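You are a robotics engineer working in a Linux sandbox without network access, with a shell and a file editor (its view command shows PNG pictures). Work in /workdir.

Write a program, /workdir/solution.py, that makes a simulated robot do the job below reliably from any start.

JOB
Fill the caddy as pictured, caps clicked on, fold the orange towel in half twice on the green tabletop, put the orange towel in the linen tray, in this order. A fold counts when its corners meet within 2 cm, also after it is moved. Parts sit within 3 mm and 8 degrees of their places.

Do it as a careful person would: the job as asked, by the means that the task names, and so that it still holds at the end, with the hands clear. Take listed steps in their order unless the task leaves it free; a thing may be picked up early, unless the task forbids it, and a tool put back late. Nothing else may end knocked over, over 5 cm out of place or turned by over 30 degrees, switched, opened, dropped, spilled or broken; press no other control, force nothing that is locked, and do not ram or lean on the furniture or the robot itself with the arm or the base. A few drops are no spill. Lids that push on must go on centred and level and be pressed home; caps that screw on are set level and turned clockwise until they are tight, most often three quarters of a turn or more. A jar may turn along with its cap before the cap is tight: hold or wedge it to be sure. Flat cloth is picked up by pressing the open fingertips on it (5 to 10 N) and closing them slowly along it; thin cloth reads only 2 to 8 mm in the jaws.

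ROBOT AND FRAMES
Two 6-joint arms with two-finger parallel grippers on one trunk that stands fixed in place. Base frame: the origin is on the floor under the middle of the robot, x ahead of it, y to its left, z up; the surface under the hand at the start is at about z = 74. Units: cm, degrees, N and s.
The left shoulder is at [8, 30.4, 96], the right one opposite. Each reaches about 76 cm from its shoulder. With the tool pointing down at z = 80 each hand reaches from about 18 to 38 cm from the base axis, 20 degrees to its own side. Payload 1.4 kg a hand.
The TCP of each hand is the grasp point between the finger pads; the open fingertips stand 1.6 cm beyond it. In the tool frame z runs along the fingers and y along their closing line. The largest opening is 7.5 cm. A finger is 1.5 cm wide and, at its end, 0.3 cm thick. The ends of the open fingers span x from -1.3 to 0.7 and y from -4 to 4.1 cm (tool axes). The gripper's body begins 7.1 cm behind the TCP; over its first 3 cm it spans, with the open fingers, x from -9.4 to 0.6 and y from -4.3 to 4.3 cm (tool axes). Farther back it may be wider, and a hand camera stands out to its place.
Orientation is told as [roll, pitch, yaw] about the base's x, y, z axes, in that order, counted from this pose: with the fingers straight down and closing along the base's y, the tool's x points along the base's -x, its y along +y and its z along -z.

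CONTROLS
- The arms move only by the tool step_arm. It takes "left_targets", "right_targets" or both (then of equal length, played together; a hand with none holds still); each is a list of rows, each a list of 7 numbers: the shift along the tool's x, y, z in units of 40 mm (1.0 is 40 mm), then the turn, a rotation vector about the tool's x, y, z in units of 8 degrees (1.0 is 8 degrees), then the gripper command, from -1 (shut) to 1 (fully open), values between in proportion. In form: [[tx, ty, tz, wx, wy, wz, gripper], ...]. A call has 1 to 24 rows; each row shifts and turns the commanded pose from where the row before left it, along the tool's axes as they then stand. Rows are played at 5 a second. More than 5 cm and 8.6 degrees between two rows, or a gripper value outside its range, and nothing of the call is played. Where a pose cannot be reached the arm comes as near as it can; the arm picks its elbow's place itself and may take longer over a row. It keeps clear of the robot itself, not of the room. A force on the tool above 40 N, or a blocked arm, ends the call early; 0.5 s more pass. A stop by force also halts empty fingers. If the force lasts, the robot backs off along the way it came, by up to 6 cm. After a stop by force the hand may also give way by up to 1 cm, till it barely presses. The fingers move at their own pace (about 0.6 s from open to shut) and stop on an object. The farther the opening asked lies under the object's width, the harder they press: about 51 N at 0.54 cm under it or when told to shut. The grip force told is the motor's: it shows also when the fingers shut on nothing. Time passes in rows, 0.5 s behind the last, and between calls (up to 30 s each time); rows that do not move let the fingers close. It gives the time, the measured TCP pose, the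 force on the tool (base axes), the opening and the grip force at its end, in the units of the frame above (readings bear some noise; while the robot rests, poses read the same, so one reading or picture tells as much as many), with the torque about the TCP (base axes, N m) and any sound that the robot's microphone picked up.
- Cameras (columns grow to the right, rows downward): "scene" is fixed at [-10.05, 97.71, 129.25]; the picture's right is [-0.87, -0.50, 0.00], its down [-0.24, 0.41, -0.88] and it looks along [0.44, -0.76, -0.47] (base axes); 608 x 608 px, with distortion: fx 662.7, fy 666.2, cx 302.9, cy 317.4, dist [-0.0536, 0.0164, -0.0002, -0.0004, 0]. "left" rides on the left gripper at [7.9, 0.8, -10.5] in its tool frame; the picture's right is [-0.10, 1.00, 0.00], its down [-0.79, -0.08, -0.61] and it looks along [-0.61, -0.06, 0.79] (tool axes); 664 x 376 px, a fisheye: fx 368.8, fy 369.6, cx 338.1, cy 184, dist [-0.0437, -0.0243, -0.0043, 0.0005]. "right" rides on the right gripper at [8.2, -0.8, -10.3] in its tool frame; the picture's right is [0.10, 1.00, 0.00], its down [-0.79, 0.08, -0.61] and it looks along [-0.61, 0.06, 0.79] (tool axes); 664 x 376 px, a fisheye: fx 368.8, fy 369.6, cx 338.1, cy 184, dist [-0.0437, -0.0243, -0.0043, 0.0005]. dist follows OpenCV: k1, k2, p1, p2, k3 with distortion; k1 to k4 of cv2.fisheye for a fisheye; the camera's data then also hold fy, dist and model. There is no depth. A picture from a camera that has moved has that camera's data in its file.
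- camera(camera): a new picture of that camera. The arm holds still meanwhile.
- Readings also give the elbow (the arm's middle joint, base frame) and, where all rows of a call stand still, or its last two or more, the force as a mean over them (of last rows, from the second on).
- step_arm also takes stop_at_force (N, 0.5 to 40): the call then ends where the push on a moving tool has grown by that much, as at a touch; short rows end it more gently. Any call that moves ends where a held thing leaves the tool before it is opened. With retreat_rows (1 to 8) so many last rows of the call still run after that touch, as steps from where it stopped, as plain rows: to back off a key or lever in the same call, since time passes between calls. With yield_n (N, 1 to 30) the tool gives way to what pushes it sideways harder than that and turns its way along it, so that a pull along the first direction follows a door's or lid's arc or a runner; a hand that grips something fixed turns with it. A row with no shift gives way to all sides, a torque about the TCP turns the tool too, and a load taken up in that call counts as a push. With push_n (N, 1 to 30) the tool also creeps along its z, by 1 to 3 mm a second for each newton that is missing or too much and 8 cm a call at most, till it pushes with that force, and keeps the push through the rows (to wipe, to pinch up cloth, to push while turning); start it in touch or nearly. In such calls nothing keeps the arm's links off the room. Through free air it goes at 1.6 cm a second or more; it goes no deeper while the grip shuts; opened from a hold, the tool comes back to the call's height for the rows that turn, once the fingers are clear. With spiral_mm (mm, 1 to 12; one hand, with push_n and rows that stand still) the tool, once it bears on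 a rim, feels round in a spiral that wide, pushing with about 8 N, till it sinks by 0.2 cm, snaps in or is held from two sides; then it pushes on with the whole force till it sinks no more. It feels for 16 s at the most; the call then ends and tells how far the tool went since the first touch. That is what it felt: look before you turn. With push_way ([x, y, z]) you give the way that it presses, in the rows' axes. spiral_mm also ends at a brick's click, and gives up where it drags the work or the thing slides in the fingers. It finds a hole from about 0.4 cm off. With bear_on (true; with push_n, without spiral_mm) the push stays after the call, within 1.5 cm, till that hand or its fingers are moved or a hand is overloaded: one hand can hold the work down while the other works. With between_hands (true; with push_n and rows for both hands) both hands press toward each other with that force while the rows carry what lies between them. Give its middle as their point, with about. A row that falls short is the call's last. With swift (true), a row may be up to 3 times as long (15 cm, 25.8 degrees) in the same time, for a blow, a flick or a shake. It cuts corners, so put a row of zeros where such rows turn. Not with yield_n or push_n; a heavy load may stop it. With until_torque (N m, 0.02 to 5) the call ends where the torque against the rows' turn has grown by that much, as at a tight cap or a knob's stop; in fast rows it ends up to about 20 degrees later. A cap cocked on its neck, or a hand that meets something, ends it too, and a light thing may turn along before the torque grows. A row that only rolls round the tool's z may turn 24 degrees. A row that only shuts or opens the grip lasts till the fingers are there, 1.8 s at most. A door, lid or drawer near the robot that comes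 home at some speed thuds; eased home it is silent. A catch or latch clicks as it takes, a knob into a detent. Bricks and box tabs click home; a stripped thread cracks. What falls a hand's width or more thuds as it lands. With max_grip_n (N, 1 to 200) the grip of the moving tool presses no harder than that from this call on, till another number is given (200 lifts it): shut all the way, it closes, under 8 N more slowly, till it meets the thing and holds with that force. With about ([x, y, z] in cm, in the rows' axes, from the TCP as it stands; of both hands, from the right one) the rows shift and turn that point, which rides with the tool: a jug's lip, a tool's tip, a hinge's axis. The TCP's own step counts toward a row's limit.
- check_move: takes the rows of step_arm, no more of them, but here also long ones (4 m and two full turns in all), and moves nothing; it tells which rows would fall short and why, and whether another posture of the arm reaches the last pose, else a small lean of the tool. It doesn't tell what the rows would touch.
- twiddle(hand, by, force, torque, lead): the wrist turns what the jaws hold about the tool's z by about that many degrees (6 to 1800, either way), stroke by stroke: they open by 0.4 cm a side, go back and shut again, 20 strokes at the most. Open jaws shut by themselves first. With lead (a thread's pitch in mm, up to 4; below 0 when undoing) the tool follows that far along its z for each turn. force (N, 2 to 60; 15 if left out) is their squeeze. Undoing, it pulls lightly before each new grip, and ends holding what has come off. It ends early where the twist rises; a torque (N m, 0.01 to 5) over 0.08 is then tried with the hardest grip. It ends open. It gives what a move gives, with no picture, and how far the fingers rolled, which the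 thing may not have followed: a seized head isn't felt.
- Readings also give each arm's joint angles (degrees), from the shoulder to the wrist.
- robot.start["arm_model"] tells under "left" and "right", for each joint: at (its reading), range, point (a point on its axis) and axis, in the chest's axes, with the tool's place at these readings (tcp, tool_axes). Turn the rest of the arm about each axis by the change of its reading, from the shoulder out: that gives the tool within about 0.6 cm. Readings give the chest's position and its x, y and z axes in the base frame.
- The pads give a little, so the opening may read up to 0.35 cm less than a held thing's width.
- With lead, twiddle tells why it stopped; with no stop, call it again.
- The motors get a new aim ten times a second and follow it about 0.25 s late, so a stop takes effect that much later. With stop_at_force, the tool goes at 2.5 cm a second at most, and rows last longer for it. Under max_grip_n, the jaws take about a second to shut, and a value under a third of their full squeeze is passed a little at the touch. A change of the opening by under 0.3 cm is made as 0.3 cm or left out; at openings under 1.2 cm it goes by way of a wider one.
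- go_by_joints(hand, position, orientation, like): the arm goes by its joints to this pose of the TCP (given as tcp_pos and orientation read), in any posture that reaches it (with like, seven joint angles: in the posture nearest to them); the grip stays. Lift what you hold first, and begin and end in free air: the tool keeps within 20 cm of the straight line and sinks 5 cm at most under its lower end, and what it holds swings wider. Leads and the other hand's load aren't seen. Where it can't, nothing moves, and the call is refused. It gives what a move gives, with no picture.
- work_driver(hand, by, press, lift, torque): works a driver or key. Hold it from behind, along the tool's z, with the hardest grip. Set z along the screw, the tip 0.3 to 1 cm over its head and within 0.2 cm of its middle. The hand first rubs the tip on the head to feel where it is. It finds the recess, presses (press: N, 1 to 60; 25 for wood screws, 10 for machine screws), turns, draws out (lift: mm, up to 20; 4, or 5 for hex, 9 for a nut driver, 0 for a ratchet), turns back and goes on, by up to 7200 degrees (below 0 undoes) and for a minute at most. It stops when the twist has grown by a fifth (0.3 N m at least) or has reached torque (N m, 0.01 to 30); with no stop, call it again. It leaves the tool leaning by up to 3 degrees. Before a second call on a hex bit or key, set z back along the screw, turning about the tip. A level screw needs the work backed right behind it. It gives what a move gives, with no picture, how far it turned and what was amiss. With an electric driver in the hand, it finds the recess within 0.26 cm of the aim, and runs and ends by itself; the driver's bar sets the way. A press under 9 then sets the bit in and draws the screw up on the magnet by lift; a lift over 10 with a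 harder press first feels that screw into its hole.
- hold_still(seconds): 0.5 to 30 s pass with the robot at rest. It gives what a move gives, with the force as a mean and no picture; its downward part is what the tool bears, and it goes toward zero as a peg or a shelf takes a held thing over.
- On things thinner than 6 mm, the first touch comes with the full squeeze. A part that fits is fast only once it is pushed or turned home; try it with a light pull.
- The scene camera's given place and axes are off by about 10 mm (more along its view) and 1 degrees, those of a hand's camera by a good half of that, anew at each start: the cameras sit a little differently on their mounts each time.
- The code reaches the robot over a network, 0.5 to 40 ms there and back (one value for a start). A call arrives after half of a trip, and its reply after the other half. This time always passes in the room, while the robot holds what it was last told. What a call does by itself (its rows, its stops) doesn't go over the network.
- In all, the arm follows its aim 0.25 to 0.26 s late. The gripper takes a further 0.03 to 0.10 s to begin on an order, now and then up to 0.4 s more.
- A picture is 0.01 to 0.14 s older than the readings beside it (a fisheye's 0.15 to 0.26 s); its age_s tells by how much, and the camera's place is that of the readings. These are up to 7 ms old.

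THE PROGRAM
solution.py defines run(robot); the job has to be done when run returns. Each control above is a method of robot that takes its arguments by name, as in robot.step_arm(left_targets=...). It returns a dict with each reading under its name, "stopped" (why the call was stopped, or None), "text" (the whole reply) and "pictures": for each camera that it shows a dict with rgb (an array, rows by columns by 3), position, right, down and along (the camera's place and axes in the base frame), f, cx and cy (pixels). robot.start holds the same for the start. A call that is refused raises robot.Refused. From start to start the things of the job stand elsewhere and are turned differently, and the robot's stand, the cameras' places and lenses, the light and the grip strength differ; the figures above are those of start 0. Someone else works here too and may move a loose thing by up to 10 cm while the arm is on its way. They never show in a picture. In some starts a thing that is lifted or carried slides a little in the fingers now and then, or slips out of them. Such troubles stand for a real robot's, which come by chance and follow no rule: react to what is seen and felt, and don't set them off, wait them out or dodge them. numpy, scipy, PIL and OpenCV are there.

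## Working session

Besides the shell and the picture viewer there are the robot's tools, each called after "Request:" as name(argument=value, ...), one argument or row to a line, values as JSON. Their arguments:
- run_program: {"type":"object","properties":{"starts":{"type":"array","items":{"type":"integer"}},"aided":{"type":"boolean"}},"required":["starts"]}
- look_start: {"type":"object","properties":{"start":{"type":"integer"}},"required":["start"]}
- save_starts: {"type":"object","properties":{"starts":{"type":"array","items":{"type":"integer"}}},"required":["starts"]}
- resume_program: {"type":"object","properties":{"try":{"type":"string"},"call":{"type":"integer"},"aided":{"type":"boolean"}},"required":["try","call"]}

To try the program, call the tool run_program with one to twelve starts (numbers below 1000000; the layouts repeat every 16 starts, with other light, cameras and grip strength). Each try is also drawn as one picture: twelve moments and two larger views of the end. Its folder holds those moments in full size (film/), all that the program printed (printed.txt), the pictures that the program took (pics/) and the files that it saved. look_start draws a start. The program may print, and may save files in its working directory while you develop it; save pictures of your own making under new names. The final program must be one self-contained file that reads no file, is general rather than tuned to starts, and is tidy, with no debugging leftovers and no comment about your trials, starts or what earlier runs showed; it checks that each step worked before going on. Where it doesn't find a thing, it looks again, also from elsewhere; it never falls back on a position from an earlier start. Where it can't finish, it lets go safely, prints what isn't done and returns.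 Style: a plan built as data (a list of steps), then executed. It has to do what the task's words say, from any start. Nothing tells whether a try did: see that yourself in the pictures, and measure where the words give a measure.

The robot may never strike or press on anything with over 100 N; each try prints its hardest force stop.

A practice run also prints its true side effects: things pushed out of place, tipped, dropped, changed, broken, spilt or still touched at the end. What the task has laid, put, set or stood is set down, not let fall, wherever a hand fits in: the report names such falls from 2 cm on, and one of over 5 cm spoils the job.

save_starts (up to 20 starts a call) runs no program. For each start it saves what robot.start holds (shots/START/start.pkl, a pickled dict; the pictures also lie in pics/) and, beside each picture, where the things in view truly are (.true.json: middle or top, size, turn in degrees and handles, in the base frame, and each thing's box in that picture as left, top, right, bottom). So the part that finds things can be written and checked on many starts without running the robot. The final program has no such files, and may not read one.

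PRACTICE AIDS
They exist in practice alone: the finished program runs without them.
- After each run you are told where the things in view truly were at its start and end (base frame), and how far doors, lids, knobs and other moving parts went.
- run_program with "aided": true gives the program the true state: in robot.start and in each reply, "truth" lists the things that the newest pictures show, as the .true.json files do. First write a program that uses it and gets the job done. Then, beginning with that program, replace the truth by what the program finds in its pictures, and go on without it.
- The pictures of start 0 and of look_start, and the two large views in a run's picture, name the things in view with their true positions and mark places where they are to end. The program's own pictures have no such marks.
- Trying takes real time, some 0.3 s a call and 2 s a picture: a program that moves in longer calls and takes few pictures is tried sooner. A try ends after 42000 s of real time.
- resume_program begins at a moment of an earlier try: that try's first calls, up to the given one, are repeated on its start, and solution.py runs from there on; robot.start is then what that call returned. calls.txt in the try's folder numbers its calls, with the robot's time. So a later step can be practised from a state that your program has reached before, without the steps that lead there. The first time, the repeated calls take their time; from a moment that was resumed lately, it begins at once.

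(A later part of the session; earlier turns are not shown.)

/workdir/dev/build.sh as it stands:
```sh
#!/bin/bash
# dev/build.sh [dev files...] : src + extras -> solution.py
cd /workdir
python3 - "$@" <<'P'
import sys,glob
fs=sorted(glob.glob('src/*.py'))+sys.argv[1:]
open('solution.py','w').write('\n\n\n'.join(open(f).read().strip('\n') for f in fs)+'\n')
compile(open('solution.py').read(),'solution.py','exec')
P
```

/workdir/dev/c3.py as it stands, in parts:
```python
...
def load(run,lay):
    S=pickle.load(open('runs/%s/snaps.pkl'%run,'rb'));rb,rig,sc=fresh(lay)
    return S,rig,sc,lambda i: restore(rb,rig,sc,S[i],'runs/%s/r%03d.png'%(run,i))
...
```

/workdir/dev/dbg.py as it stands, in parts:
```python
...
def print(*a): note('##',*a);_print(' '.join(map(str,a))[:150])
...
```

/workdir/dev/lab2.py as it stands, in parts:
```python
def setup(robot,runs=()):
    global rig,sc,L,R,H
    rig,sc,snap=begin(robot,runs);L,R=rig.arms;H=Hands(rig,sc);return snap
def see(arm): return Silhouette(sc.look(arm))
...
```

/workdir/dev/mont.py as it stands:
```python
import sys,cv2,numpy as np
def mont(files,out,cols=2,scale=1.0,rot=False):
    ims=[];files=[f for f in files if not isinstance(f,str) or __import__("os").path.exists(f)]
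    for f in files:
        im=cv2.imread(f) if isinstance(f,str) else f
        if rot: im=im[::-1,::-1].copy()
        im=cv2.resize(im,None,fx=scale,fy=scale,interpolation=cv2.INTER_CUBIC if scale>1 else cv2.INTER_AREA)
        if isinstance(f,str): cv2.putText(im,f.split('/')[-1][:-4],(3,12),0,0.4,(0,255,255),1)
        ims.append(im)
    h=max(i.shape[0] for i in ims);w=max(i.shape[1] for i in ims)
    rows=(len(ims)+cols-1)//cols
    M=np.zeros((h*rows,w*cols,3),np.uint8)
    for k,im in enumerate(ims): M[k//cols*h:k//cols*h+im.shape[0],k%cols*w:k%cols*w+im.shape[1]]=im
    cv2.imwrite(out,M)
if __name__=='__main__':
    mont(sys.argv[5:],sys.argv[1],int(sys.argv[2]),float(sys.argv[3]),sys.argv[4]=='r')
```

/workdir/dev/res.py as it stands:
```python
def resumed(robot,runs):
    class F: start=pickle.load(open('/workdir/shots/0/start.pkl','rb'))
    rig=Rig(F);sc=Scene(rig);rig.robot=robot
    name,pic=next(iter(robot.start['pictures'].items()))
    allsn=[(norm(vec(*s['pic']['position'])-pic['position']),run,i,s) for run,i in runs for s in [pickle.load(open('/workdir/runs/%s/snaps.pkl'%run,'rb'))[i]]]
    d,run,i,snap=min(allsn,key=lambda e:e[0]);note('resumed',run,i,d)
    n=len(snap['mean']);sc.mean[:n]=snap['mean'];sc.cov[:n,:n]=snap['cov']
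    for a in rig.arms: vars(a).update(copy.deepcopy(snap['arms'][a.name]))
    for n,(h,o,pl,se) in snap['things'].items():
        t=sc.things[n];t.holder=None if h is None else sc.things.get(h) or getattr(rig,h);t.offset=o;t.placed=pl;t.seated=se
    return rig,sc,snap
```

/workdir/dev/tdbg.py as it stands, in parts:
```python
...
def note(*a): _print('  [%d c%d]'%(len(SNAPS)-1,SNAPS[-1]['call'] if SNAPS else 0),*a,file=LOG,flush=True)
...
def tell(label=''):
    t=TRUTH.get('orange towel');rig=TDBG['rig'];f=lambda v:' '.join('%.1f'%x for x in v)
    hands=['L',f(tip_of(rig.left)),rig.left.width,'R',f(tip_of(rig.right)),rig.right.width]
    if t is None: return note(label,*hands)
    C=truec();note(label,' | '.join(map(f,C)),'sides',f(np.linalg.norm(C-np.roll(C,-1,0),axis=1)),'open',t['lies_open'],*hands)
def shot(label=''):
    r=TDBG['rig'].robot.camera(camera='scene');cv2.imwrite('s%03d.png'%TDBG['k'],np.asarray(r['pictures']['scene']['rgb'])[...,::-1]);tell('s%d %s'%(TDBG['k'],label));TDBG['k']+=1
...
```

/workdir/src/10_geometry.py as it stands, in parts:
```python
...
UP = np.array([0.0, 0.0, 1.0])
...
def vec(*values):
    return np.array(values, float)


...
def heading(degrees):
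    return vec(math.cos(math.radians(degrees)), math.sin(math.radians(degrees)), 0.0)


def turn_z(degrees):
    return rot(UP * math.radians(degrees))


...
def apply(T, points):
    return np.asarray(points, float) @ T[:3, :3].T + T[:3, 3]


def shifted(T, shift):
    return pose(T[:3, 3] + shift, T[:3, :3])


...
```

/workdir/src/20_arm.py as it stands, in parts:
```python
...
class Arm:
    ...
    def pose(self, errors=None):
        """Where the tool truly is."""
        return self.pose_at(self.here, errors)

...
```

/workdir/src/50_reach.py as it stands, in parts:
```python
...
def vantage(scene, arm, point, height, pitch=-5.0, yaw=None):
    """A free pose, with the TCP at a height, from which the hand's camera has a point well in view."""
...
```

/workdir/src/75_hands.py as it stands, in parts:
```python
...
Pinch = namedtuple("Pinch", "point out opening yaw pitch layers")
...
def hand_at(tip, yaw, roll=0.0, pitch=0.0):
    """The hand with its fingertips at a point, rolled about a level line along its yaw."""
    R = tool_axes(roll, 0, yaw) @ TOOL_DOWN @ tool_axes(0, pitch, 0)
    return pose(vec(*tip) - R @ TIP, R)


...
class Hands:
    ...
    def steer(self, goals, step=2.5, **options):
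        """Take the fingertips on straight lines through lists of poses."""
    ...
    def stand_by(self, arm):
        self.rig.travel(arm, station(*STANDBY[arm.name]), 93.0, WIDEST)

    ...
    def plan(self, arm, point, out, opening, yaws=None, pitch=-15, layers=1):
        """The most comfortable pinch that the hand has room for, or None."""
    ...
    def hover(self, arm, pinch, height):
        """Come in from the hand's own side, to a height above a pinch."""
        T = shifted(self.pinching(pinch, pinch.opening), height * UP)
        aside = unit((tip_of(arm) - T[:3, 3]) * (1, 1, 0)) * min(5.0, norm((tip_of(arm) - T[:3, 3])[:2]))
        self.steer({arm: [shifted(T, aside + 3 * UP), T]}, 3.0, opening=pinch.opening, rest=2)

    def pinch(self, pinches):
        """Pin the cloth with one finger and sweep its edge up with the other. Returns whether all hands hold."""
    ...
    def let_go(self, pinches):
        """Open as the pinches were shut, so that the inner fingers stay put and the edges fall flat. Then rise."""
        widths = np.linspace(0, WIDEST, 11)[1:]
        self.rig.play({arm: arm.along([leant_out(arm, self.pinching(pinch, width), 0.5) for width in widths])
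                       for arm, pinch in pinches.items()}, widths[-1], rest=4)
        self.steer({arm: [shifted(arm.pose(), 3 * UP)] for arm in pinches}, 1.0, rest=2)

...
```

```bash
cd /workdir; cat src/60_parts.py dev/e11.py
```

```text
# ---------------------------------------------------------------- filling the caddy

SURVEY = [(36, 28, 96, 0, 0), (22, 46, 98, 0, 0), (23, 14, 98, 0, 0), (30, 40, 98, 0, 80), (30, 22, 98, 0, -70),
          (40, 50, 96, -10, 0), (42, 8, 96, -10, 0), (28, 22, 98, 0, 95), (24, 54, 98, 5, 35), (26, 4, 96, 0, -30)]
PARK = {"left": (30, 44, 99, -10, 0), "right": (28, -33, 100, -10, 0)}
PECKS = [0, -0.1, 0.1, 0, -0.22, 0.22, 0]

# The toe's way in: how far it is drawn past its place, how far it dips under the rim, and the share of the lean.
TOE_FIRST = [(-0.38, 0.1, 1), (-0.33, 0.4, 1), (-0.1, 0.45, 1), (0.13, 0.48, 1), (0.33, 0.5, 1),
             (0.33, 0.55, 0.75), (0.28, 0.62, 0.5), (0.22, 0.7, 0.25), (0.15, 0.82, 0)]

# A seat: what goes in, onto what and where, how it is taken, how far below the rim it ends, the point of its
# bottom that goes in first, the lean (degrees about x and y) that makes that point the lowest, the way it is
# then drawn against the wall, and whether it clicks.
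Seat = namedtuple("Seat", "thing base at grip depth toe lean draw clicks", defaults=((0, 0, 0),) * 3 + (False,))


def station(x, y, z, pitch, yaw):
    return pose((x, y, z), tool_axes(0, pitch, yaw))


def clicked(sounds):
    return "snap" in sounds or "click" in sounds


class Filler:
    """Takes the loose parts with the left hand and seats them."""

    def __init__(self, rig, scene):
        self.rig, self.scene, self.arm = rig, scene, rig.left
        self.seat = self.thing = self.base = self.hold = self.home = None

    def look(self, wanted=None):
        view = self.scene.look(self.arm)
        for thing in self.scene.held_by(self.arm):
            if not self.is_holding():
                raise Trouble(f"the {thing.name} has left the fingers")
            self.scene.measure_held(view, thing)
        return self.scene.update(view, wanted)

    def is_holding(self):
        return self.arm.width > max(0.07, self.hold.width - 0.6) and self.arm.width < self.hold.width + 0.35

    def survey(self, wanted=None, least=3):
        """Look over the table from one place after another, and closely at each hint, until the things are found."""
        scene, arm = self.scene, self.arm
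        places = [station(*place) for place in SURVEY if arm.reaches(station(*place))]
        for count in range(24):
            missing = [thing for thing in wanted or scene.things.values() if not thing.found and thing is not scene.tray]
            if count >= least and not missing:
                return
            if count == max(least, 1):
                scene.glance()
            hinted = [thing.holder or thing for thing in missing if (thing.holder or thing).hints]
            if count >= least and hinted and count % 3 < 2:
                spot = hinted[0].hints.pop(0)
                hinted[0].hints = [other for other in hinted[0].hints if norm((other - spot)[:2]) > 3]
                try:
                    place = vantage(scene, arm, vec(*spot[:2], TABLE_Z + hinted[0].height / 2), CRUISE + 2, -15)
                except Trouble:
                    continue
            elif places:
                place = places.pop(0)
            else:
                continue
            self.rig.travel(arm, place, 93.0, WIDEST)
            self.look()

    def fill(self, seat):
        """Seat a part, starting over when it was moved, has slipped or does not go in."""
        self.seat, self.thing, self.base = seat, self.scene.things[seat.thing], self.scene.things[seat.base]
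        if self.base is not self.scene.caddy and not self.base.seated:
            raise Trouble(f"the {self.base.name} is not in its place")
        tried, staged = [], False
        for _ in range(8):
            self.survey([self.thing, self.base], 0)
            if not (self.thing.found and self.base.found):
                raise Trouble(f"the {self.thing.name} is not to be found")
            try:
                rim = seat.depth * UP
                ways_in = [pose(rim + 3 * UP), self.leant(rim + UP, 1), self.leant(rim - 0.5 * UP, 1)]
                hold = choose_hold(self.scene, self.arm, self.thing, seat.grip, self.base,
                                   self.base.pose() @ pose(seat.at), ways_in, tried)
                if hold is None or (hold.cost > 3.0 and not staged):
                    staged = True
                    self.stage(tried)
                    continue
                self.take(hold, tried)
                self.bring()
                self.insert()
                fast = seat.clicks and self.press()
                self.release(self.base, pose(seat.at))
                self.check(fast)
                return
            except Trouble as trouble:
                print(f"{self.thing.name}: {trouble}")
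                self.recover()
        raise Trouble(f"the {self.thing.name} would not go into its place")

    def stage(self, tried):
        """Move a thing that no one grip can take to its seat to where it is easier to get at."""
        scene, thing = self.scene, self.thing
        for spot, yaw in zip(free_spots(scene, thing)[::3], (0, 30, -30, 60, -60, 0)):
            place = on_table(*spot[:2], yaw)
            hold = choose_hold(scene, self.arm, thing, self.seat.grip, scene.caddy, place, [pose(4 * UP)], tried)
            if hold is not None:
                self.take(hold, tried)
                place = place @ pose(R=self.upright())
                self.home = None, None, place
                self.set_down()
                tried.clear()
                return
        raise Trouble("the hand has no room to take it")

    def take(self, hold, tried):
        """Close in on the thing, looking at each stage, grip it and lift it."""
        rig, scene, arm, thing, grip = self.rig, self.scene, self.arm, self.thing, self.seat.grip
        self.hold = hold
        planned = thing.pose()
        tried.append((planned @ hold.pick)[:3, :3])
        _, pitch, yaw = tool_angles(tried[-1])
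        rig.travel(arm, vantage(scene, arm, apply(planned, (0, 0, thing.height / 2)), CRUISE, pitch, yaw), CRUISE, WIDEST)
        for stage, rise in enumerate((thing.height - grip.height + 2.2, 0.0, 0.0)):
            if not self.spots(thing) and (stage == 0 or not thing.found):
                raise Trouble("it does not show where it was")
            drift = difference(thing.pose(), planned)
            if norm(drift[:3]) > 1.2 or norm(drift[3:]) > 0.2:
                tried.clear()
                raise Trouble("it has been moved")
            target = shifted(thing.pose() @ hold.pick, rise * UP)
            if stage == 0:
                rig.travel(arm, target, CRUISE, hold.opening)
            elif stage == 1:
                rig.move(arm, target, 1.0, rest=2)
            else:
                rig.trim(arm, target, within=0.12)
        rig.set_jaws([arm], 0.0, rest=5, max_grip_n=grip.force)
        note("took", arm.width, vec(*hold.gaps, hold.cost), tool_angles(arm.pose()[:3, :3]), tool_angles((self.base.pose() @ hold.place)[:3, :3]), apply(inverse(arm.pose()), thing.pose()[:3, 3]) - inverse(hold.pick)[:3, 3])
        if not self.is_holding():
            raise Trouble("the fingers missed it")
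        self.home = thing.holder, thing.offset, thing.pose()
        offset = inverse(arm.pose()) @ thing.pose()
        if thing.period:
            across = max((sign * axis for axis in offset[:3, :2].T for sign in (1, -1)), key=lambda axis: axis[1])
            offset = nudged(offset, np.r_[0, 0, 0, cross(across, vec(0, 1, 0))])
        offset[1, 3] -= apply(offset, (0, 0, grip.height))[1]
        thing.put_on(arm, offset)
        rig.move(arm, shifted(arm.pose(), 3 * UP), 1.0, rest=2)
        self.look()

    def spots(self, thing):
        """Look, and tell whether the thing showed."""
        if thing.holder is None or thing.holder.name == "coin holder":
            return (thing.holder or thing) in self.look(thing.holder or thing)
        view = self.scene.look(self.arm)
        unmasked = copy.copy(view)
        unmasked.labels = view.labels.copy()
        self.scene.update(view)
        unmasked.pose = view.pose
        return self.scene.measure_seated(unmasked, thing)

    def carrying_level(self):
        return max(CRUISE, CRUISE - 2.5 + self.arm.pose()[2, 3] - self.thing.pose()[2, 3])

    def leant(self, shift, leaning):
        """The thing's pose in its seat's frame, for a shift of its toe and a share of its lean."""
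        return pose(vec(*self.seat.toe) + shift, rot(np.radians(self.seat.lean) * leaning)) @ pose(-vec(*self.seat.toe))

    def upright(self):
        """How the thing will be turned in its seat."""
        R = (self.hold.place @ inverse(self.hold.pick))[:3, :3]
        return R if self.thing.name == "coin" else turn_z(bearing(R[:, 0]))

    def hand_for(self, shift, leaning=0.0):
        seated = self.base.pose() @ pose(self.seat.at) @ self.leant(shift, leaning) @ pose(R=self.upright())
        return seated @ inverse(self.thing.offset)

    def foot(self):
        """Where the thing is, from its seat."""
        return apply(inverse(self.base.pose()), self.thing.pose()[:3, 3]) - self.seat.at

    def lower(self, shift, leaning=0.0, step=0.4, rest=0):
        self.rig.creep(self.arm, self.hand_for(shift, leaning), self.thing.offset[:3, 3], step, rest=rest)

    def bring(self):
        self.rig.travel(self.arm, self.hand_for((0, 0, self.seat.depth + 3.0)), self.carrying_level())
        note("bring", [t.name for t in self.look(self.scene.caddy) if t.seated or t is self.scene.caddy])

    def insert(self):
        """Lower the thing into its seat. It goes in toe first, is drawn against the wall and stood up.

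        Where it meets the rim, lift it, look again and try a little aside. A touch from below turns the wrist
        forward, so what is not drawn in is offered a little short.
        """
        arm, rim, way = self.arm, self.seat.depth * UP, vec(*self.seat.draw)
        probe, short = max(-0.1, self.seat.depth - 1.5) * UP, 0.0 if way.any() else -0.2
        for peck in PECKS:
            aside = vec(short, peck, 0)
            start = aside - 0.38 * way + rim
            self.lower(start + UP, 1, 0.7, rest=2)
            self.look()
            self.lower(start + 0.35 * UP, 1)
            if way.any():
                poses = [self.hand_for(aside + slide * way + rim - dip * UP, lean) for slide, dip, lean in TOE_FIRST]
                self.rig.play({arm: arm.along(poses + [self.hand_for(aside + 0.08 * way + probe)])}, rest=2)
            else:
                self.rig.trim(arm, self.hand_for(start + 0.15 * UP), self.thing.offset[:3, 3], 0.16)
                self.lower(aside + probe, step=0.3, rest=2)
            self.look()
            x, y, z = self.foot()
            note("peck", aside, "seen", self.foot(), round(tilt_of(self.thing.pose()), 1), arm.force)
            sunk = self.seat.depth - z
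            if sunk > 0.9 or (sunk > 0.45 and math.hypot(x, y) < 0.5 and tilt_of(self.thing.pose()) < 4):
                if probe[2] > 0:
                    self.lower(vec(x, y, -0.1))
                return
            short = float(np.clip(short - 0.15 * np.sign(x) * (abs(x) > 0.45), -0.5, 0.2))
            self.lower(aside + rim + 1.8 * UP, step=0.8)
        raise Trouble("it does not go in")

    def press(self):
        """Press straight down, harder and harder. Returns whether it clicked."""
        rig, arm = self.rig, self.arm
        rig.heard, rest = "", arm.here
        rig.set_jaws([arm], 0.0, max_grip_n=45)
        try:
            for push in (8, 14, 20, 25, 30, 34):
                rig.play({arm: [rest] * 2}, push=-push * UP, rest=2)
                note("press", push, self.foot(), arm.force, rig.heard)
                if clicked(rig.heard):
                    break
            rig.play({arm: [rest] * 3})
        except Stopped as stop:
            print(f"{self.thing.name}: {stop}")
        return clicked(rig.heard)

    def release(self, holder, offset):
        self.thing.put_on(holder, offset)
        self.rig.set_jaws([self.arm], min(WIDEST, self.arm.width + 0.7), rest=3)
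        self.rig.rise(self.arm, max(CRUISE, self.arm.pose()[2, 3] + 5))

    def check(self, fast):
        """See that the thing sits in its place. One that lies on the rim stays known as it lies there."""
        thing = self.thing
        middle = apply(thing.pose(), (0, 0, thing.height / 2))
        for pitch, yaw in ((-15, 0), (-10, -45), (-10, 45)):
            self.rig.travel(self.arm, vantage(self.scene, self.arm, middle, CRUISE, pitch, yaw), CRUISE, WIDEST)
            if self.spots(thing):
                x, y, z = self.foot()
                note("check", self.foot(), round(tilt_of(thing.pose()), 1), thing.offset[:3, 0], fast)
                astray = math.hypot(x, y) > 0.35 + 0.3 * self.seat.depth or z > 0.2 + 0.23 * self.seat.depth
                if not fast and (astray or tilt_of(thing.pose()) > 6):
                    raise Trouble("it sits askew")
                break
        else:
            note("check failed")
        if self.seat.clicks and not fast:
            raise Trouble("it has not clicked")
        thing.put_on(self.base, pose(self.seat.at), seated=True)

    def set_down(self):
        """Put what the hand holds where it is at home."""
        rig, arm, thing = self.rig, self.arm, self.thing
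        holder, offset, place = self.home
        try:
            rig.travel(arm, shifted(place @ inverse(thing.offset), 4 * UP), self.carrying_level())
            self.scene.measure_held(self.scene.look(arm), thing)
            rig.move(arm, shifted(place @ inverse(thing.offset), -0.15 * UP), 0.5, rest=1)
        except Trouble as trouble:
            print(f"{thing.name}: {trouble}")
        if holder is None:
            self.scene.forget(thing, (*thing.pose()[:2, 3], bearing(thing.pose()[:3, 0])), 0.4, 4.0)
        self.release(holder, offset)

    def recover(self):
        """Leave the hand empty and high. What it still holds is set down where it came from."""
        rig, arm, thing = self.rig, self.arm, self.thing
        if thing.holder is arm and self.is_holding():
            self.set_down()
            return
        if thing.holder is arm:
            thing.hints = [vec(*thing.pose()[:2, 3], 0)]
            thing.lose()
        rig.set_jaws([arm], max(arm.width, self.hold.opening) if self.hold else WIDEST)
        rig.rise(arm, CRUISE)


BOTTLE_GRIP = Grip(6.6, PAD, {None: 3.8}, 20, 1.2, -10)
CAP_GRIP = Grip(1.3, PAD, {None: 2.7}, 25, 1.0, -10)
SEATS = [*(Seat(f"{name} bottle", "caddy", (*at, FLOOR), BOTTLE_GRIP, 2.57, (-1.89, 0, 0), (0, -9, 0), (-1, 0, 0))
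           for name, at in RINGS.items()),
         *(Seat(f"{name} cap", f"{name} bottle", (0, 0, COLLAR), CAP_GRIP, 1.16, (-0.95, 0, 0), (0, -9, 0), (1, 0, 0), True)
           for name in RINGS),
         Seat("soap", "caddy", (*SOAP_DISH, FLOOR), Grip(2.3, PAD, {0: 5.0, 90: 3.4}, 15, 1.0, -28), 0.87,
              (-1.7, 2.5, 0), (-8, -12.5, 0), (-1, 0.7, 0)),
         Seat("brush", "caddy", (*BRUSH_DISH, FLOOR), Grip(2.3, PAD, {0: 6.4, 90: 2.4}, 15, 1.0, -28), 0.87,
              (-1.2, 3.2, 0), (-6.3, -17, 0), (-1, 0.7, 0)),
         Seat("mug", "caddy", (*MUG_RING, FLOOR), Grip(5.6, PAD, {None: 4.85}, 12, 1.2, -20), 1.57,
              (-2.15, 0, 0), (0, -7, 0), (-1, 0, 0)),
         Seat("coin", "caddy", (*SLOT, FLOOR + 1.3), Grip(0.0, PAD + (0, 0, 1.05), {0: 0.2}, 15, 1.0, -15), 1.22)]
def run(robot):
    rig=Rig(robot);sc=Scene(rig);F=Filler(rig,sc);arm=rig.left
    try:
        for a in rig.arms: rig.settle(a)
        rig.travel(rig.right,station(*PARK['right']),95)
        F.survey()
        for seat in SEATS:
            note(seat.thing)
            try: F.fill(seat);note('TRUE rel',tru(seat.thing)-tru(seat.base),TRUTH.get(NAMES[seat.thing],{}).get('tilt'),'caddy',tru('caddy'))
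            except Trouble as e: print('TROUBLE',e)
    finally: dump()
```

```bash
cd /workdir; for i in 19 20 22 24 25 26; do echo "#### e$i"; cat dev/e$i.py; done; cat dev/mm.py dev/side.py dev/lg.sh dev/c3.py
```

```text
#### e19
def run(robot):
    rig,sc,snap=begin(robot);L,R=rig.arms;H=Hands(rig,sc)
    def see(arm): return Silhouette(sc.look(arm))
    def line(x,z,yl,w,yaws,pitch=(0,0)): return {L:hand_at((x,yl,z),yaws[0],0,pitch[0]),R:hand_at((x,yl-w,z),yaws[1],0,pitch[1])}
    def go(lines,**k): H.steer({a:[l[a] for l in lines] for a in (L,R)},**k)
    def taut(make,w0,w1,step=2):
        for w in np.arange(w0,w1,step):
            go([make(w)],rest=1);got=(tip_of(L)-tip_of(R))[1]
            if w-got>1.2: break
        note('span',w,got,L.width,R.width);return got
    def corners(arm):
        cs=[c for c in see(arm).corners() if c.flaw<0.9];note('corners',[(c.point[:2].round(1).tolist(),round(c.angle),round(float(c.flaw),2),round(bearing(inward(c)))) for c in cs]);return cs
    def lay(yl,w,yaws,d):
        go([line(27,74+d+4,yl,w,yaws)],rest=8);shot('hang')
        go([line(27,74+d+2,yl,w,yaws),line(46,74+d-4,yl,w,yaws)],step=2);shot('ramp')
        go([line(57,74+d-12,yl,w,yaws),line(57,81,yl,w-4,yaws)],step=2,rest=1);shot('laid')
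    def take(arm,c,toward):
        for k in range(2):
            i=int(np.argmax(c.edges@unit(level(toward)-c.point)));along=c.edges[i];into=cross(UP,along)*(1-2*i)
            p=H.plan(arm,c.point+3.8*into+1.5*along,-into,5.0,[bearing(along)])
            if k==0:
                H.hover(arm,p,2.5);c=min(corners(arm)+[c._replace(point=c.point+1.5*UP)],key=lambda d:norm(d.point-c.point));c=c._replace(point=level(c.point))
        ok=H.pinch(arm,p);see(arm);tell('took');return p
    def free(arm,at,yaw):
        rig.set_jaws([arm],WIDEST,rest=2);rig.rise(arm,90);rig.travel(arm,vantage(sc,arm,level(at),90,0,yaw),90);return [c for c in corners(arm) if c.point[0]<46]
    try:
        for a in rig.arms: rig.settle(a)
        H.stand_by(R);Filler(rig,sc).survey([sc.caddy],3);rig.travel(L,station(*PARK['left']),93)
        S=[]
        for st in ((32,-8,96,-5,50),(36,0,92,-10,30),(28,-30,100,5,-20),(27,-20,98,0,20)):
            rig.travel(R,station(*st),93,WIDEST);v=sc.look(R);S.append(Silhouette(v));note([t.name for t in sc.update(v)])
        F=Footprint(S[-1:]);rig.travel(R,vantage(sc,R,F.middle,90,0,80),90);S.append(see(R));H.stand_by(R)
        rig.travel(L,vantage(sc,L,F.middle,90,0,-70),93);S.append(see(L));H.stand_by(L);F=Footprint(S[-3:])
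        a,b=sorted(F.ends(),key=lambda p:-p[1]);note('heap',F.middle,F.area,a,b);shot()
        for arm,e in((R,b),(L,a)):
            out=F.outward(e)
            for depth,opening in((4.5,5.7),(6.5,7)):
                p=H.plan(arm,e-depth*out,out,opening,pitch=-5);H.hover(arm,p,5);see(arm)
                if H.pinch(arm,p): break
            see(arm);tell()
            if arm is R: H.steer({R:[hand_at(level(a+(10,-24,0),84),p.yaw)]})
        yl=6;yaws=(0,0)
        w=taut(lambda w:line(42,104,yl,w,yaws),28,60)-1
        lay(yl,w,yaws,22)
        cs=free(L,(38,yl-10),-30);held=vec(57,yl,74)
        p=take(L,cs[0],held);yaws=(-45,0)
        w=taut(lambda w:line(42,106,yl,w,yaws),34,60)-1
        lay(yl,w,yaws,26)
        cs=free(R,(36,yl-12),30)
        q=take(R,cs[0],held);shot()
    except Exception as e:
        import traceback;print('TROUBLE',e);note(traceback.format_exc())
    finally: dump()
#### e20
def body(robot):
    setup(robot,['036_start5']);PITCH['right']=-12;y=-9;w=26.5
    H.steer({L:[hand_at((30,8,90),30),hand_at((36,8,102),-40,0,-15)],R:[hand_at((50,-2,90),-20,0,-15),hand_at((52,-9,102),-45,0,-15)]})
    go([sheet(46,108,y,w-1)])
    go([sheet(44,116,y,w),sheet(40,124,y,w),sheet(30,124,y,w)],rest=10);shot('hang')
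    go([sheet(30,121.5,y,w),sheet(38,118.5,y,w)],step=1.5);shot()
    go([sheet(46,112,y,w),sheet(58,97,y,w)],step=2,rest=2);shot();cs=corners(L);corners(R)
    a,b=sorted([c.point for c in cs if c.point[0]<45][:2],key=lambda p:-p[1]);m=(a+b)/2;yaw=bearing(a-b)-90;f=heading(yaw)
    def at(d,z,fwd=0): p=m+d*f;return sheet(p[0],z,p[1],w,fwd,yaw)
    go([at(24,95),at(14,89.5),at(7,82)],step=1.5,rest=2);shot();corners(L);corners(R)
    go([at(3.7,76)],step=1,rest=2);shot();corners(L);corners(R)
    go([at(1.2,76.2)],step=0.5,opening=5,rest=3);shot('open');see(L);see(R)
    go([at(1.2,86)],step=1,rest=3);shot('up');corners(L,1);corners(R,1)
#### e22
def body(robot):
    setup(robot,['037_start5']);PITCH['right']=-12;y=-9;w=26.5;x0=30
    go([sheet(x0+24,95,y,w),sheet(x0+16,90.5,y+1,w),sheet(x0+9,83,y+2,w)],step=1.5,rest=2)
    def tails(B): return {a:near(a,B[a]).point for a in (L,R)}
    B=tails({a:vec(x0,y+15*a.side,74) for a in (L,R)})
    def pinches(B,d,z,side=1.5):
        u=unit(B[L]-B[R]);f=cross(u,UP)
        return {a:Pinch(B[a]+d*f-a.side*side*u+z*UP,-f,5.0,bearing(f)-90,PITCH[a.name],1) for a in (L,R)}
    def at(B,d,z,side=1.5): return {a:H.pinching(p,0) for a,p in pinches(B,d,z,side).items()}
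    s=(norm(B[L]-B[R])-w)/2
    go([at(B,5,8,s)],step=1.5,rest=2);B=tails(B)
    go([at(B,0.5,1.2,s)],step=1,rest=2);H.let_go(pinches(B,0.5,1.2,s));shot('overhang')
    A={a:near(a,B[a]-(4,0,0)).point for a in (L,R)}
    P=pinches(A,3.8,0)
    for a in (L,R):
        H.steer({a:[shifted(H.pinching(P[a],5),2.5*UP)]},opening=5,rest=1);H.pinch(a,P[a]);see(a);tell()
    go([at(B,6,10),at(B,16,17),at(B,24,22)],step=1.5,rest=2);shot('up')
    go([at(B,16,16.5),at(B,8,8)],step=1.5,rest=2);B=tails(B);tell()
    go([at(B,4.5,3)],step=1,rest=2);B=tails(B);tell()
    go([at(B,3.8,1.2)],step=0.7,rest=2);shot();H.let_go(pinches(B,3.8,1.2));shot('folded');tails(B)
#### e24
def body(robot):
    setup(robot,['040_start5'])
    H.steer({L:[shifted(L.pose(),(0,3,8))],R:[shifted(R.pose(),(0,0,8))]})
    c=vec(42.7,-8,74.9);e=vec(44,-8,74.9)
    def at(t,z=0): return {a:leant_out(a,hand_at(c+(e-c)*t+z*UP+a.side*turn_z(2-94*t)@vec(-8,10.5,0),40-94*t)) for a in (L,R)}
    go([at(0,10),at(0,3)]);go([at(0)],step=0.7);rig.play({a:[a.goal]*2 for a in (L,R)},push=-4*UP,rest=1);shot('pressed')
    rig.play({a:a.along([at(t)[a] for t in np.linspace(0,1,24)[1:]]) for a in (L,R)},push=-4*UP,rest=1);shot('turned')
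    rig.play({a:[a.goal]+a.line(at(1,5)[a],1,a.goal) for a in (L,R)},rest=1);tell()
    H.steer({L:[hand_at((42,9,86),-70,0,-25),hand_at((32,5,80),-90,0,-25)],R:[hand_at((32,-19,84),-70,0,-5),hand_at((32,-19,80),-90,0,-5)]},rest=2)
    near(L,vec(29,4,74),1);near(R,vec(29,-20,74),1)
#### e25
def body(robot):
    setup(robot,['044_start5']);PITCH.update(left=-25,right=-8)
    A={L:vec(28.5,1.6,74),R:vec(29.95,-21.5,74)};D=5.3;u=unit(A[L]-A[R]);A[R]+=1.7*u;h=24.7
    P=pinches(A,D,0,1);go([{a:shifted(H.pinching(p,p.opening),2.5*UP) for a,p in P.items()}],opening=6.8,rest=2)
    H.pinch(P);see(L);see(R);tell()
    go([at(A,6,8,1,10),at(A,12,20,1),at(A,12,h+2,1),at(A,3,h+2,1)],step=1.5,rest=8);shot('hang')
    go([at(A,3,h+0.8,1),at(A,11,h-2.2,1)],step=1.5);shot()
    go([at(A,19,h-8.7,1),at(A,21,h-13,1)],step=1.5);shot()
    go([at(A,16,10,1),at(A,13,8,1)],step=1.2,rest=2)
    f=cross(u,UP);B=tails({a:A[a]+3*f for a in A});B[R]+=1.7*u;tell()
    go([at(B,D+1.2,5,1,8)],step=1.2,rest=2);B=tails(B);B[R]+=1.7*u;tell()
    Q=pinches(B,D,2.3,1);go([{a:H.pinching(q,0) for a,q in Q.items()}],step=0.8,rest=1);see(L);H.let_go(Q);shot('over')
    tails(B,2)
#### e26
def body(robot):
    setup(robot,['046_start5'])
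    H.steer({L:[shifted(L.pose(),(0,3,12))],R:[shifted(R.pose(),(0,0,8))]});H.stand_by(L)
    c=vec(33.7,0.9,74);f=heading(6);u=heading(96)
    p=H.plan(R,c+5.3*f-2.2*u,-f,7.5,[-84,-60],-10,3.4);note(p);H.hover(R,p,3.5);see(R)
    H.pinch({R:p});see(R);tell()
    H.steer({R:[hand_at(c+(8,-6,12),-80),hand_at(c+(9,-13,30),-70),hand_at(c+(9,-13,34),-70)]},1.5,rest=5);shot('hang')
    T=sc.tray.pose();yaw=wrap(sc.tray.spot[2],180);T=pose(T[:3,3],turn_z(yaw));note(sc.tray.spot)
    end=apply(T,(-10.3,-2,0.4));d=turn_z(yaw)@unit(vec(12.5-2.2,7.5-5.3+1,0));h=25
    def at(s,z): return hand_at(end+s*d+z*UP,yaw,0,0)
    H.steer({R:[at(h,34)]},2,rest=8);shot('over')
    H.steer({R:[at(h,h+1),at(h-7,h-3),at(h-14,h-9)]},1.2);shot()
    H.steer({R:[at(3,7),at(0,2.6)]},1.2);shot();see(R)
    H.let_go({R:Pinch(end+2.0*UP,heading(yaw-90),7,yaw,0,2)});shot('free')
    H.steer({R:[shifted(R.pose(),6*UP),vantage(sc,R,end,86,0,0)]},rest=2);see(R)
"""mm.py RUNNO COLS SCALE r4 s2 ... : montage of hand (upright) and cropped scene pictures"""
import sys,glob;sys.path.insert(0,'/workdir/dev')
from mont import mont
import cv2
R=glob.glob('/workdir/runs/%s*/'%sys.argv[1])[0];ims=[]
for k in sys.argv[4:]:
    im=cv2.imread(R+'%s%03d.%s'%(k[0].lower(),int(k[1:]),'jpg' if k[0]=='o' else 'png'))
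    if im is None: continue
    im=im[::-1,::-1].copy() if k[0]=='r' else im if k[0]=='o' else cv2.resize(im[0:344] if k[0]=='S' else im[130:400,70:547],(664,376))
    cv2.putText(im,k,(3,16),0,0.6,(0,255,255),1);ims.append(im)
mont(ims,'/workdir/v/m.png',int(sys.argv[2]),float(sys.argv[3]))
"""side.py RUN LAYOUT snaps... : left-camera pictures rectified onto the open side's plane (x to the left), true corners marked"""
import sys;__name__='x';exec(open('/workdir/dev/c3.py').read())
run=glob.glob('runs/%s*'%sys.argv[1])[0][5:];S,rig,sc,go=load(run,int(sys.argv[2]));ims=[];K=36
for i in map(int,sys.argv[3:]):
    arm=go(i);v=sc.look(arm);t=[t for t in S[i]['truth'] if t['name']=='orange towel'][0];C=np.array(t['own_corners'])+(1.15,-1.5,0)
    x0=C[:,0].min()-2;y0=C[:,1].mean();X,Z=np.meshgrid(x0+np.arange(22*K)[::-1]/K,80-np.arange(7*K)/K)
    im=v.sample(v.rgb,v.project(np.stack([X,y0+0.07*(X-x0),Z],-1)))[...,::-1];im=np.ascontiguousarray(np.clip(im+1.2*(im-cv2.GaussianBlur(im,(0,0),6)),0,255).astype(np.uint8))
    for x in range(int(x0)+1,int(x0)+22): u=int((x0+22-x)*K);cv2.line(im,(u,7*K-8),(u,7*K),(255,255,255));x%5 or cv2.putText(im,str(x),(u-8,7*K-10),0,0.4,(255,255,255))
    for c in C: cv2.circle(im,(int((x0+22-c[0])*K),int((80-c[2])*K)),3,(255,0,0),-1)
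    ims.append(im)
if len(ims)%2: ims.append(ims[0]*0)
cv2.imwrite('v/m.png',np.vstack([np.hstack(ims[i:i+2]) for i in range(0,len(ims),2)]))
#!/bin/bash
# lg.sh RUNNO : the log of a run
for f in /workdir/runs/$1*/log.txt; do echo "== $f"; sed 's/array//g;s/np.float64//g;s/  */ /g' $f | cut -c1-${2:-230}; done
exec(open('/workdir/dev/rp.py').read())
def load(run,lay):
    S=pickle.load(open('runs/%s/snaps.pkl'%run,'rb'));rb,rig,sc=fresh(lay)
    return S,rig,sc,lambda i: restore(rb,rig,sc,S[i],'runs/%s/r%03d.png'%(run,i))
if __name__=='__main__':
  S,rig,sc,go=load('015_start25',9)
  for i in range(41,50):
    a=go(i);print(i,a.q,a.aim,a.pose()[:3,3],a.kin.forward(a.aim)[:3,3],a.adrift)
  print(a.kin.limits)
  for i in range(28,35):
    a=go(i);print(i,a.errors,sc.caddy.spot)
  S,rig,sc,go=load('015_start32',0)
  for i in list(range(57,69))+list(range(74,82)):
    a=go(i);n='soap' if i<70 else 'brush';t=sc.things[n];tr={x['name']:x for x in S[i]['truth']}
    C=inverse(sc.caddy.pose());x=tr.get(NAMES[n]);c=tr.get(NAMES['caddy'])
    print(i,'est',(C@t.pose())[:3,3],Rotation.from_matrix((C@t.pose())[:3,:3]).as_euler('xyz',True),'tool',tool_angles((C@a.pose())[:3,:3]),'true',x and c and (np.array(x['centre'])-c['centre'],x['yaw'],x.get('tilt'),c['yaw']))
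```

```bash
cd /workdir; python3 -c "
import json
for t in json.load(open('shots/5/pics/000_scene.true.json')) if True else []:
    if 'towel' in str(t) or 'tray' in str(t): print(t)
" 2>&1 | cut -c1-900; ls shots/5 shots/5/pics; dev/lg.sh 046 200 | tail -22; python3 dev/mm.py 046 3 0.55 s0 s1 s2 s3 r4 r7
```

```text
shots/5:
pics
start.pkl

shots/5/pics:
000_left.json
000_left.png
000_left.true.json
000_right.json
000_right.png
000_right.true.json
000_scene.json
000_scene.png
000_scene.true.json
 [-1 c0] APART 0.6601166605192706
 [-1 c0] pinched [('left', ([33.9 , 0.14]), -86, -25, 0.61), ('right', ([ 35.02, -17.67]), -86, -8, 0.8)] [0.68, 1.1]
 [1 c159] 55.6 6.7 75.2 | 54.8 7.2 74.3 | 32.5 3.4 76.1 | 32.0 2.7 79.3 sides 1.3 22.7 3.3 24.3 open 0.42 L 33.8 0.1 76.1 0.61 R 35.2 -17.8 76.0 0.8
 [1 c159] APART 0.2574871351509897
 [1 c159] s0 hang 33.4 2.6 74.5 | 30.4 3.2 74.3 | 30.6 2.5 100.3 | 30.7 1.9 103.6 sides 3.1 26.0 3.4 29.2 open 0.09 L 32.0 -0.2 100.5 0.61 R 33.1 -17.9 100.8 0.8
 [1 c159] APART 0.25290890567491
 [1 c159] s1 34.1 2.9 74.3 | 32.5 3.5 74.4 | 38.4 3.5 96.2 | 38.5 2.9 99.4 sides 1.7 22.6 3.3 25.5 open 0.15 L 39.8 0.4 96.4 0.61 R 41.1 -17.4 96.5 0.8
 [1 c159] APART 0.30512502414790643
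 [1 c159] s2 34.2 2.8 74.3 | 32.4 3.1 74.4 | 48.9 4.1 85.7 | 49.0 3.5 89.0 sides 1.8 20.0 3.4 20.9 open 0.31 L 49.9 0.8 86.2 0.61 R 51.1 -16.7 85.7 0.8
 [1 c159] APART 0.08507439096735282
 [2 c168] corner left [33.37 1.18] 81 0.99 -37 tip [41.68 0.64 81.9 ]
 [3 c169] corner right [ 36.24 -22.32] 99 0.85 53 tip [ 42.68 -17.37 81.79]
 [3 c169] 34.2 2.8 74.3 | 32.3 3.1 74.4 | 40.3 4.0 81.8 | 40.4 3.4 85.0 sides 1.9 10.9 3.3 12.4 open 0.28 L 41.7 0.6 81.9 0.61 R 42.7 -17.4 81.8 0.8
 [3 c169] APART 0.6028057589437305
 [4 c171] corner left [33.57 1.29] 76 0.7 -45 tip [39.63 0.2 78.88]
 [5 c172] corner right [ 36.38 -22.35] 98 0.67 53 tip [ 41.71 -18.14 78.83]
 [5 c172] 34.2 2.8 74.3 | 32.3 3.1 74.4 | 38.1 3.6 78.8 | 37.9 2.9 82.0 sides 1.9 7.3 3.3 8.5 open 0.28 L 39.6 0.2 78.9 0.61 R 41.7 -18.1 78.8 0.8
 [5 c172] APART 1.0155136128892581
 [6 c174] APART 1.4443834836661846
 [6 c174] s3 over 34.2 2.8 74.3 | 32.3 3.1 74.4 | 32.7 2.4 75.0 | 34.2 2.3 76.4 sides 1.9 1.0 2.1 2.2 open 0.28 L 34.9 0.2 79.4 7.49 R 37.5 -18.8 79.9 7.49
 [7 c178] corner left [33.57 1.29] 0 9.0 45 tip [34.92 0.18 79.37]
 [8 c179] corner right [ 39.54 -23.78] 98 0.94 105 tip [ 37.47 -18.76 79.85]
```

View /workdir/v/m.png

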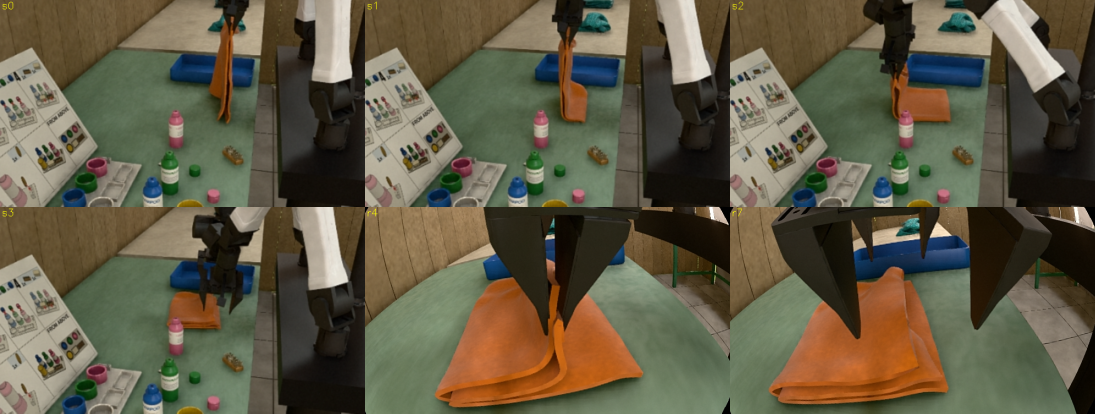

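```bash
cd /workdir; python3 -c "
import json
d=json.load(open('shots/5/pics/000_scene.true.json'))
print(type(d), list(d)[:5] if isinstance(d,dict) else '')
L=d if isinstance(d,list) else [x for v in d.values() if isinstance(v,list) for x in v]
for t in L:
    if 'towel' in str(t) or 'tray' in str(t): print(t)
if isinstance(d,dict):
    for k,v in d.items():
        if isinstance(v,str): print(k,v)
" 2>&1 | cut -c1-1500; ls runs/047_start5; cat runs/047_start5/printed.txt | head; ls start0 start0/pics
```

```text
<class 'dict'> ['time_s', 'things']
{'name': 'orange towel', 'centre': [50.1, -6.4, 76.1], 'corners': [[41.7, 6.2, 76.2], [46.8, -16.3, 74.7], [58.3, -18.0, 74.3], [53.4, 2.9, 75.9]], 'top_z': 80.3, 'own_corners': [[49.3, -0.8, 74.2], [58.5, -14.3, 74.3], [51.1, -19.2, 75.3], [43.6, 4.9, 74.3]], 'lies_open': 0.26, 'box': [256, 232, 335, 291]}
{'name': 'linen tray', 'centre': [39.9, -37.8, 76.2], 'size': [21.0, 31.0, 4.5], 'yaw': -92.0, 'tilt': 0, 'foot_top_z': [74.0, 78.5], 'box': [292, 200, 401, 243]}
calls.txt
film
film.png
log.txt
pics
printed.txt
r000.png
r001.png
r002.png
r003.png
s000.png
s001.png
s002.png
s003.png
s004.png
snaps.pkl
solution.py
start0:
pics

start0/pics:
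000_left.json
000_left.png
000_right.json
000_right.png
000_scene.json
000_scene.png
```

```bash
cd /workdir
cat > dev/e27.py <<'E'
def body(robot):
    setup(robot,['046_start5'])
    H.steer({L:[shifted(L.pose(),(0,3,12))],R:[shifted(R.pose(),(0,0,8))]});H.stand_by(L)
    c=vec(43.3,-21.7,74);f=heading(6);u=heading(96)
    p=H.plan(R,c+5.3*u,-u,7.5,[6],-5,3.4);note(p);H.hover(R,p,4.5);see(R)
    H.pinch({R:p});see(R);tell()
    H.steer({R:[hand_at(c+7*u+8*UP,6),hand_at(c+12*u+16*UP,6),hand_at(c+20*u+23*UP,6),hand_at(c+23*u+30*UP,6)]},1.5,rest=5);shot('hang')
    T=pose((40.9,-38.8,74),turn_z(-2));yaw=-2
    end=apply(T,(-12.5+5.3,0,0.4));d=heading(yaw);h=21
    def at(s,z): return hand_at(end+s*d+z*UP,yaw-90,0,-10)
    H.steer({R:[at(h-1,31)]},1.5,rest=8);shot('over')
    H.steer({R:[at(h-1,h+1),at(h-7,h-2),at(h-14,h-8)]},1.2);shot()
    H.steer({R:[at(2.5,7),at(0,2.6)]},1.2);shot();see(R)
    H.let_go({R:Pinch(end+2.0*UP,-d,7,yaw-90,-10,2)});shot('free')
    H.steer({R:[shifted(R.pose(),6*UP),vantage(sc,R,T[:3,3],88,0,-40)]},rest=2);see(R)
E
dev/build.sh dev/dbg.py dev/res.py dev/tdbg.py dev/lab2.py dev/e27.py
```

```text
(no output)
```

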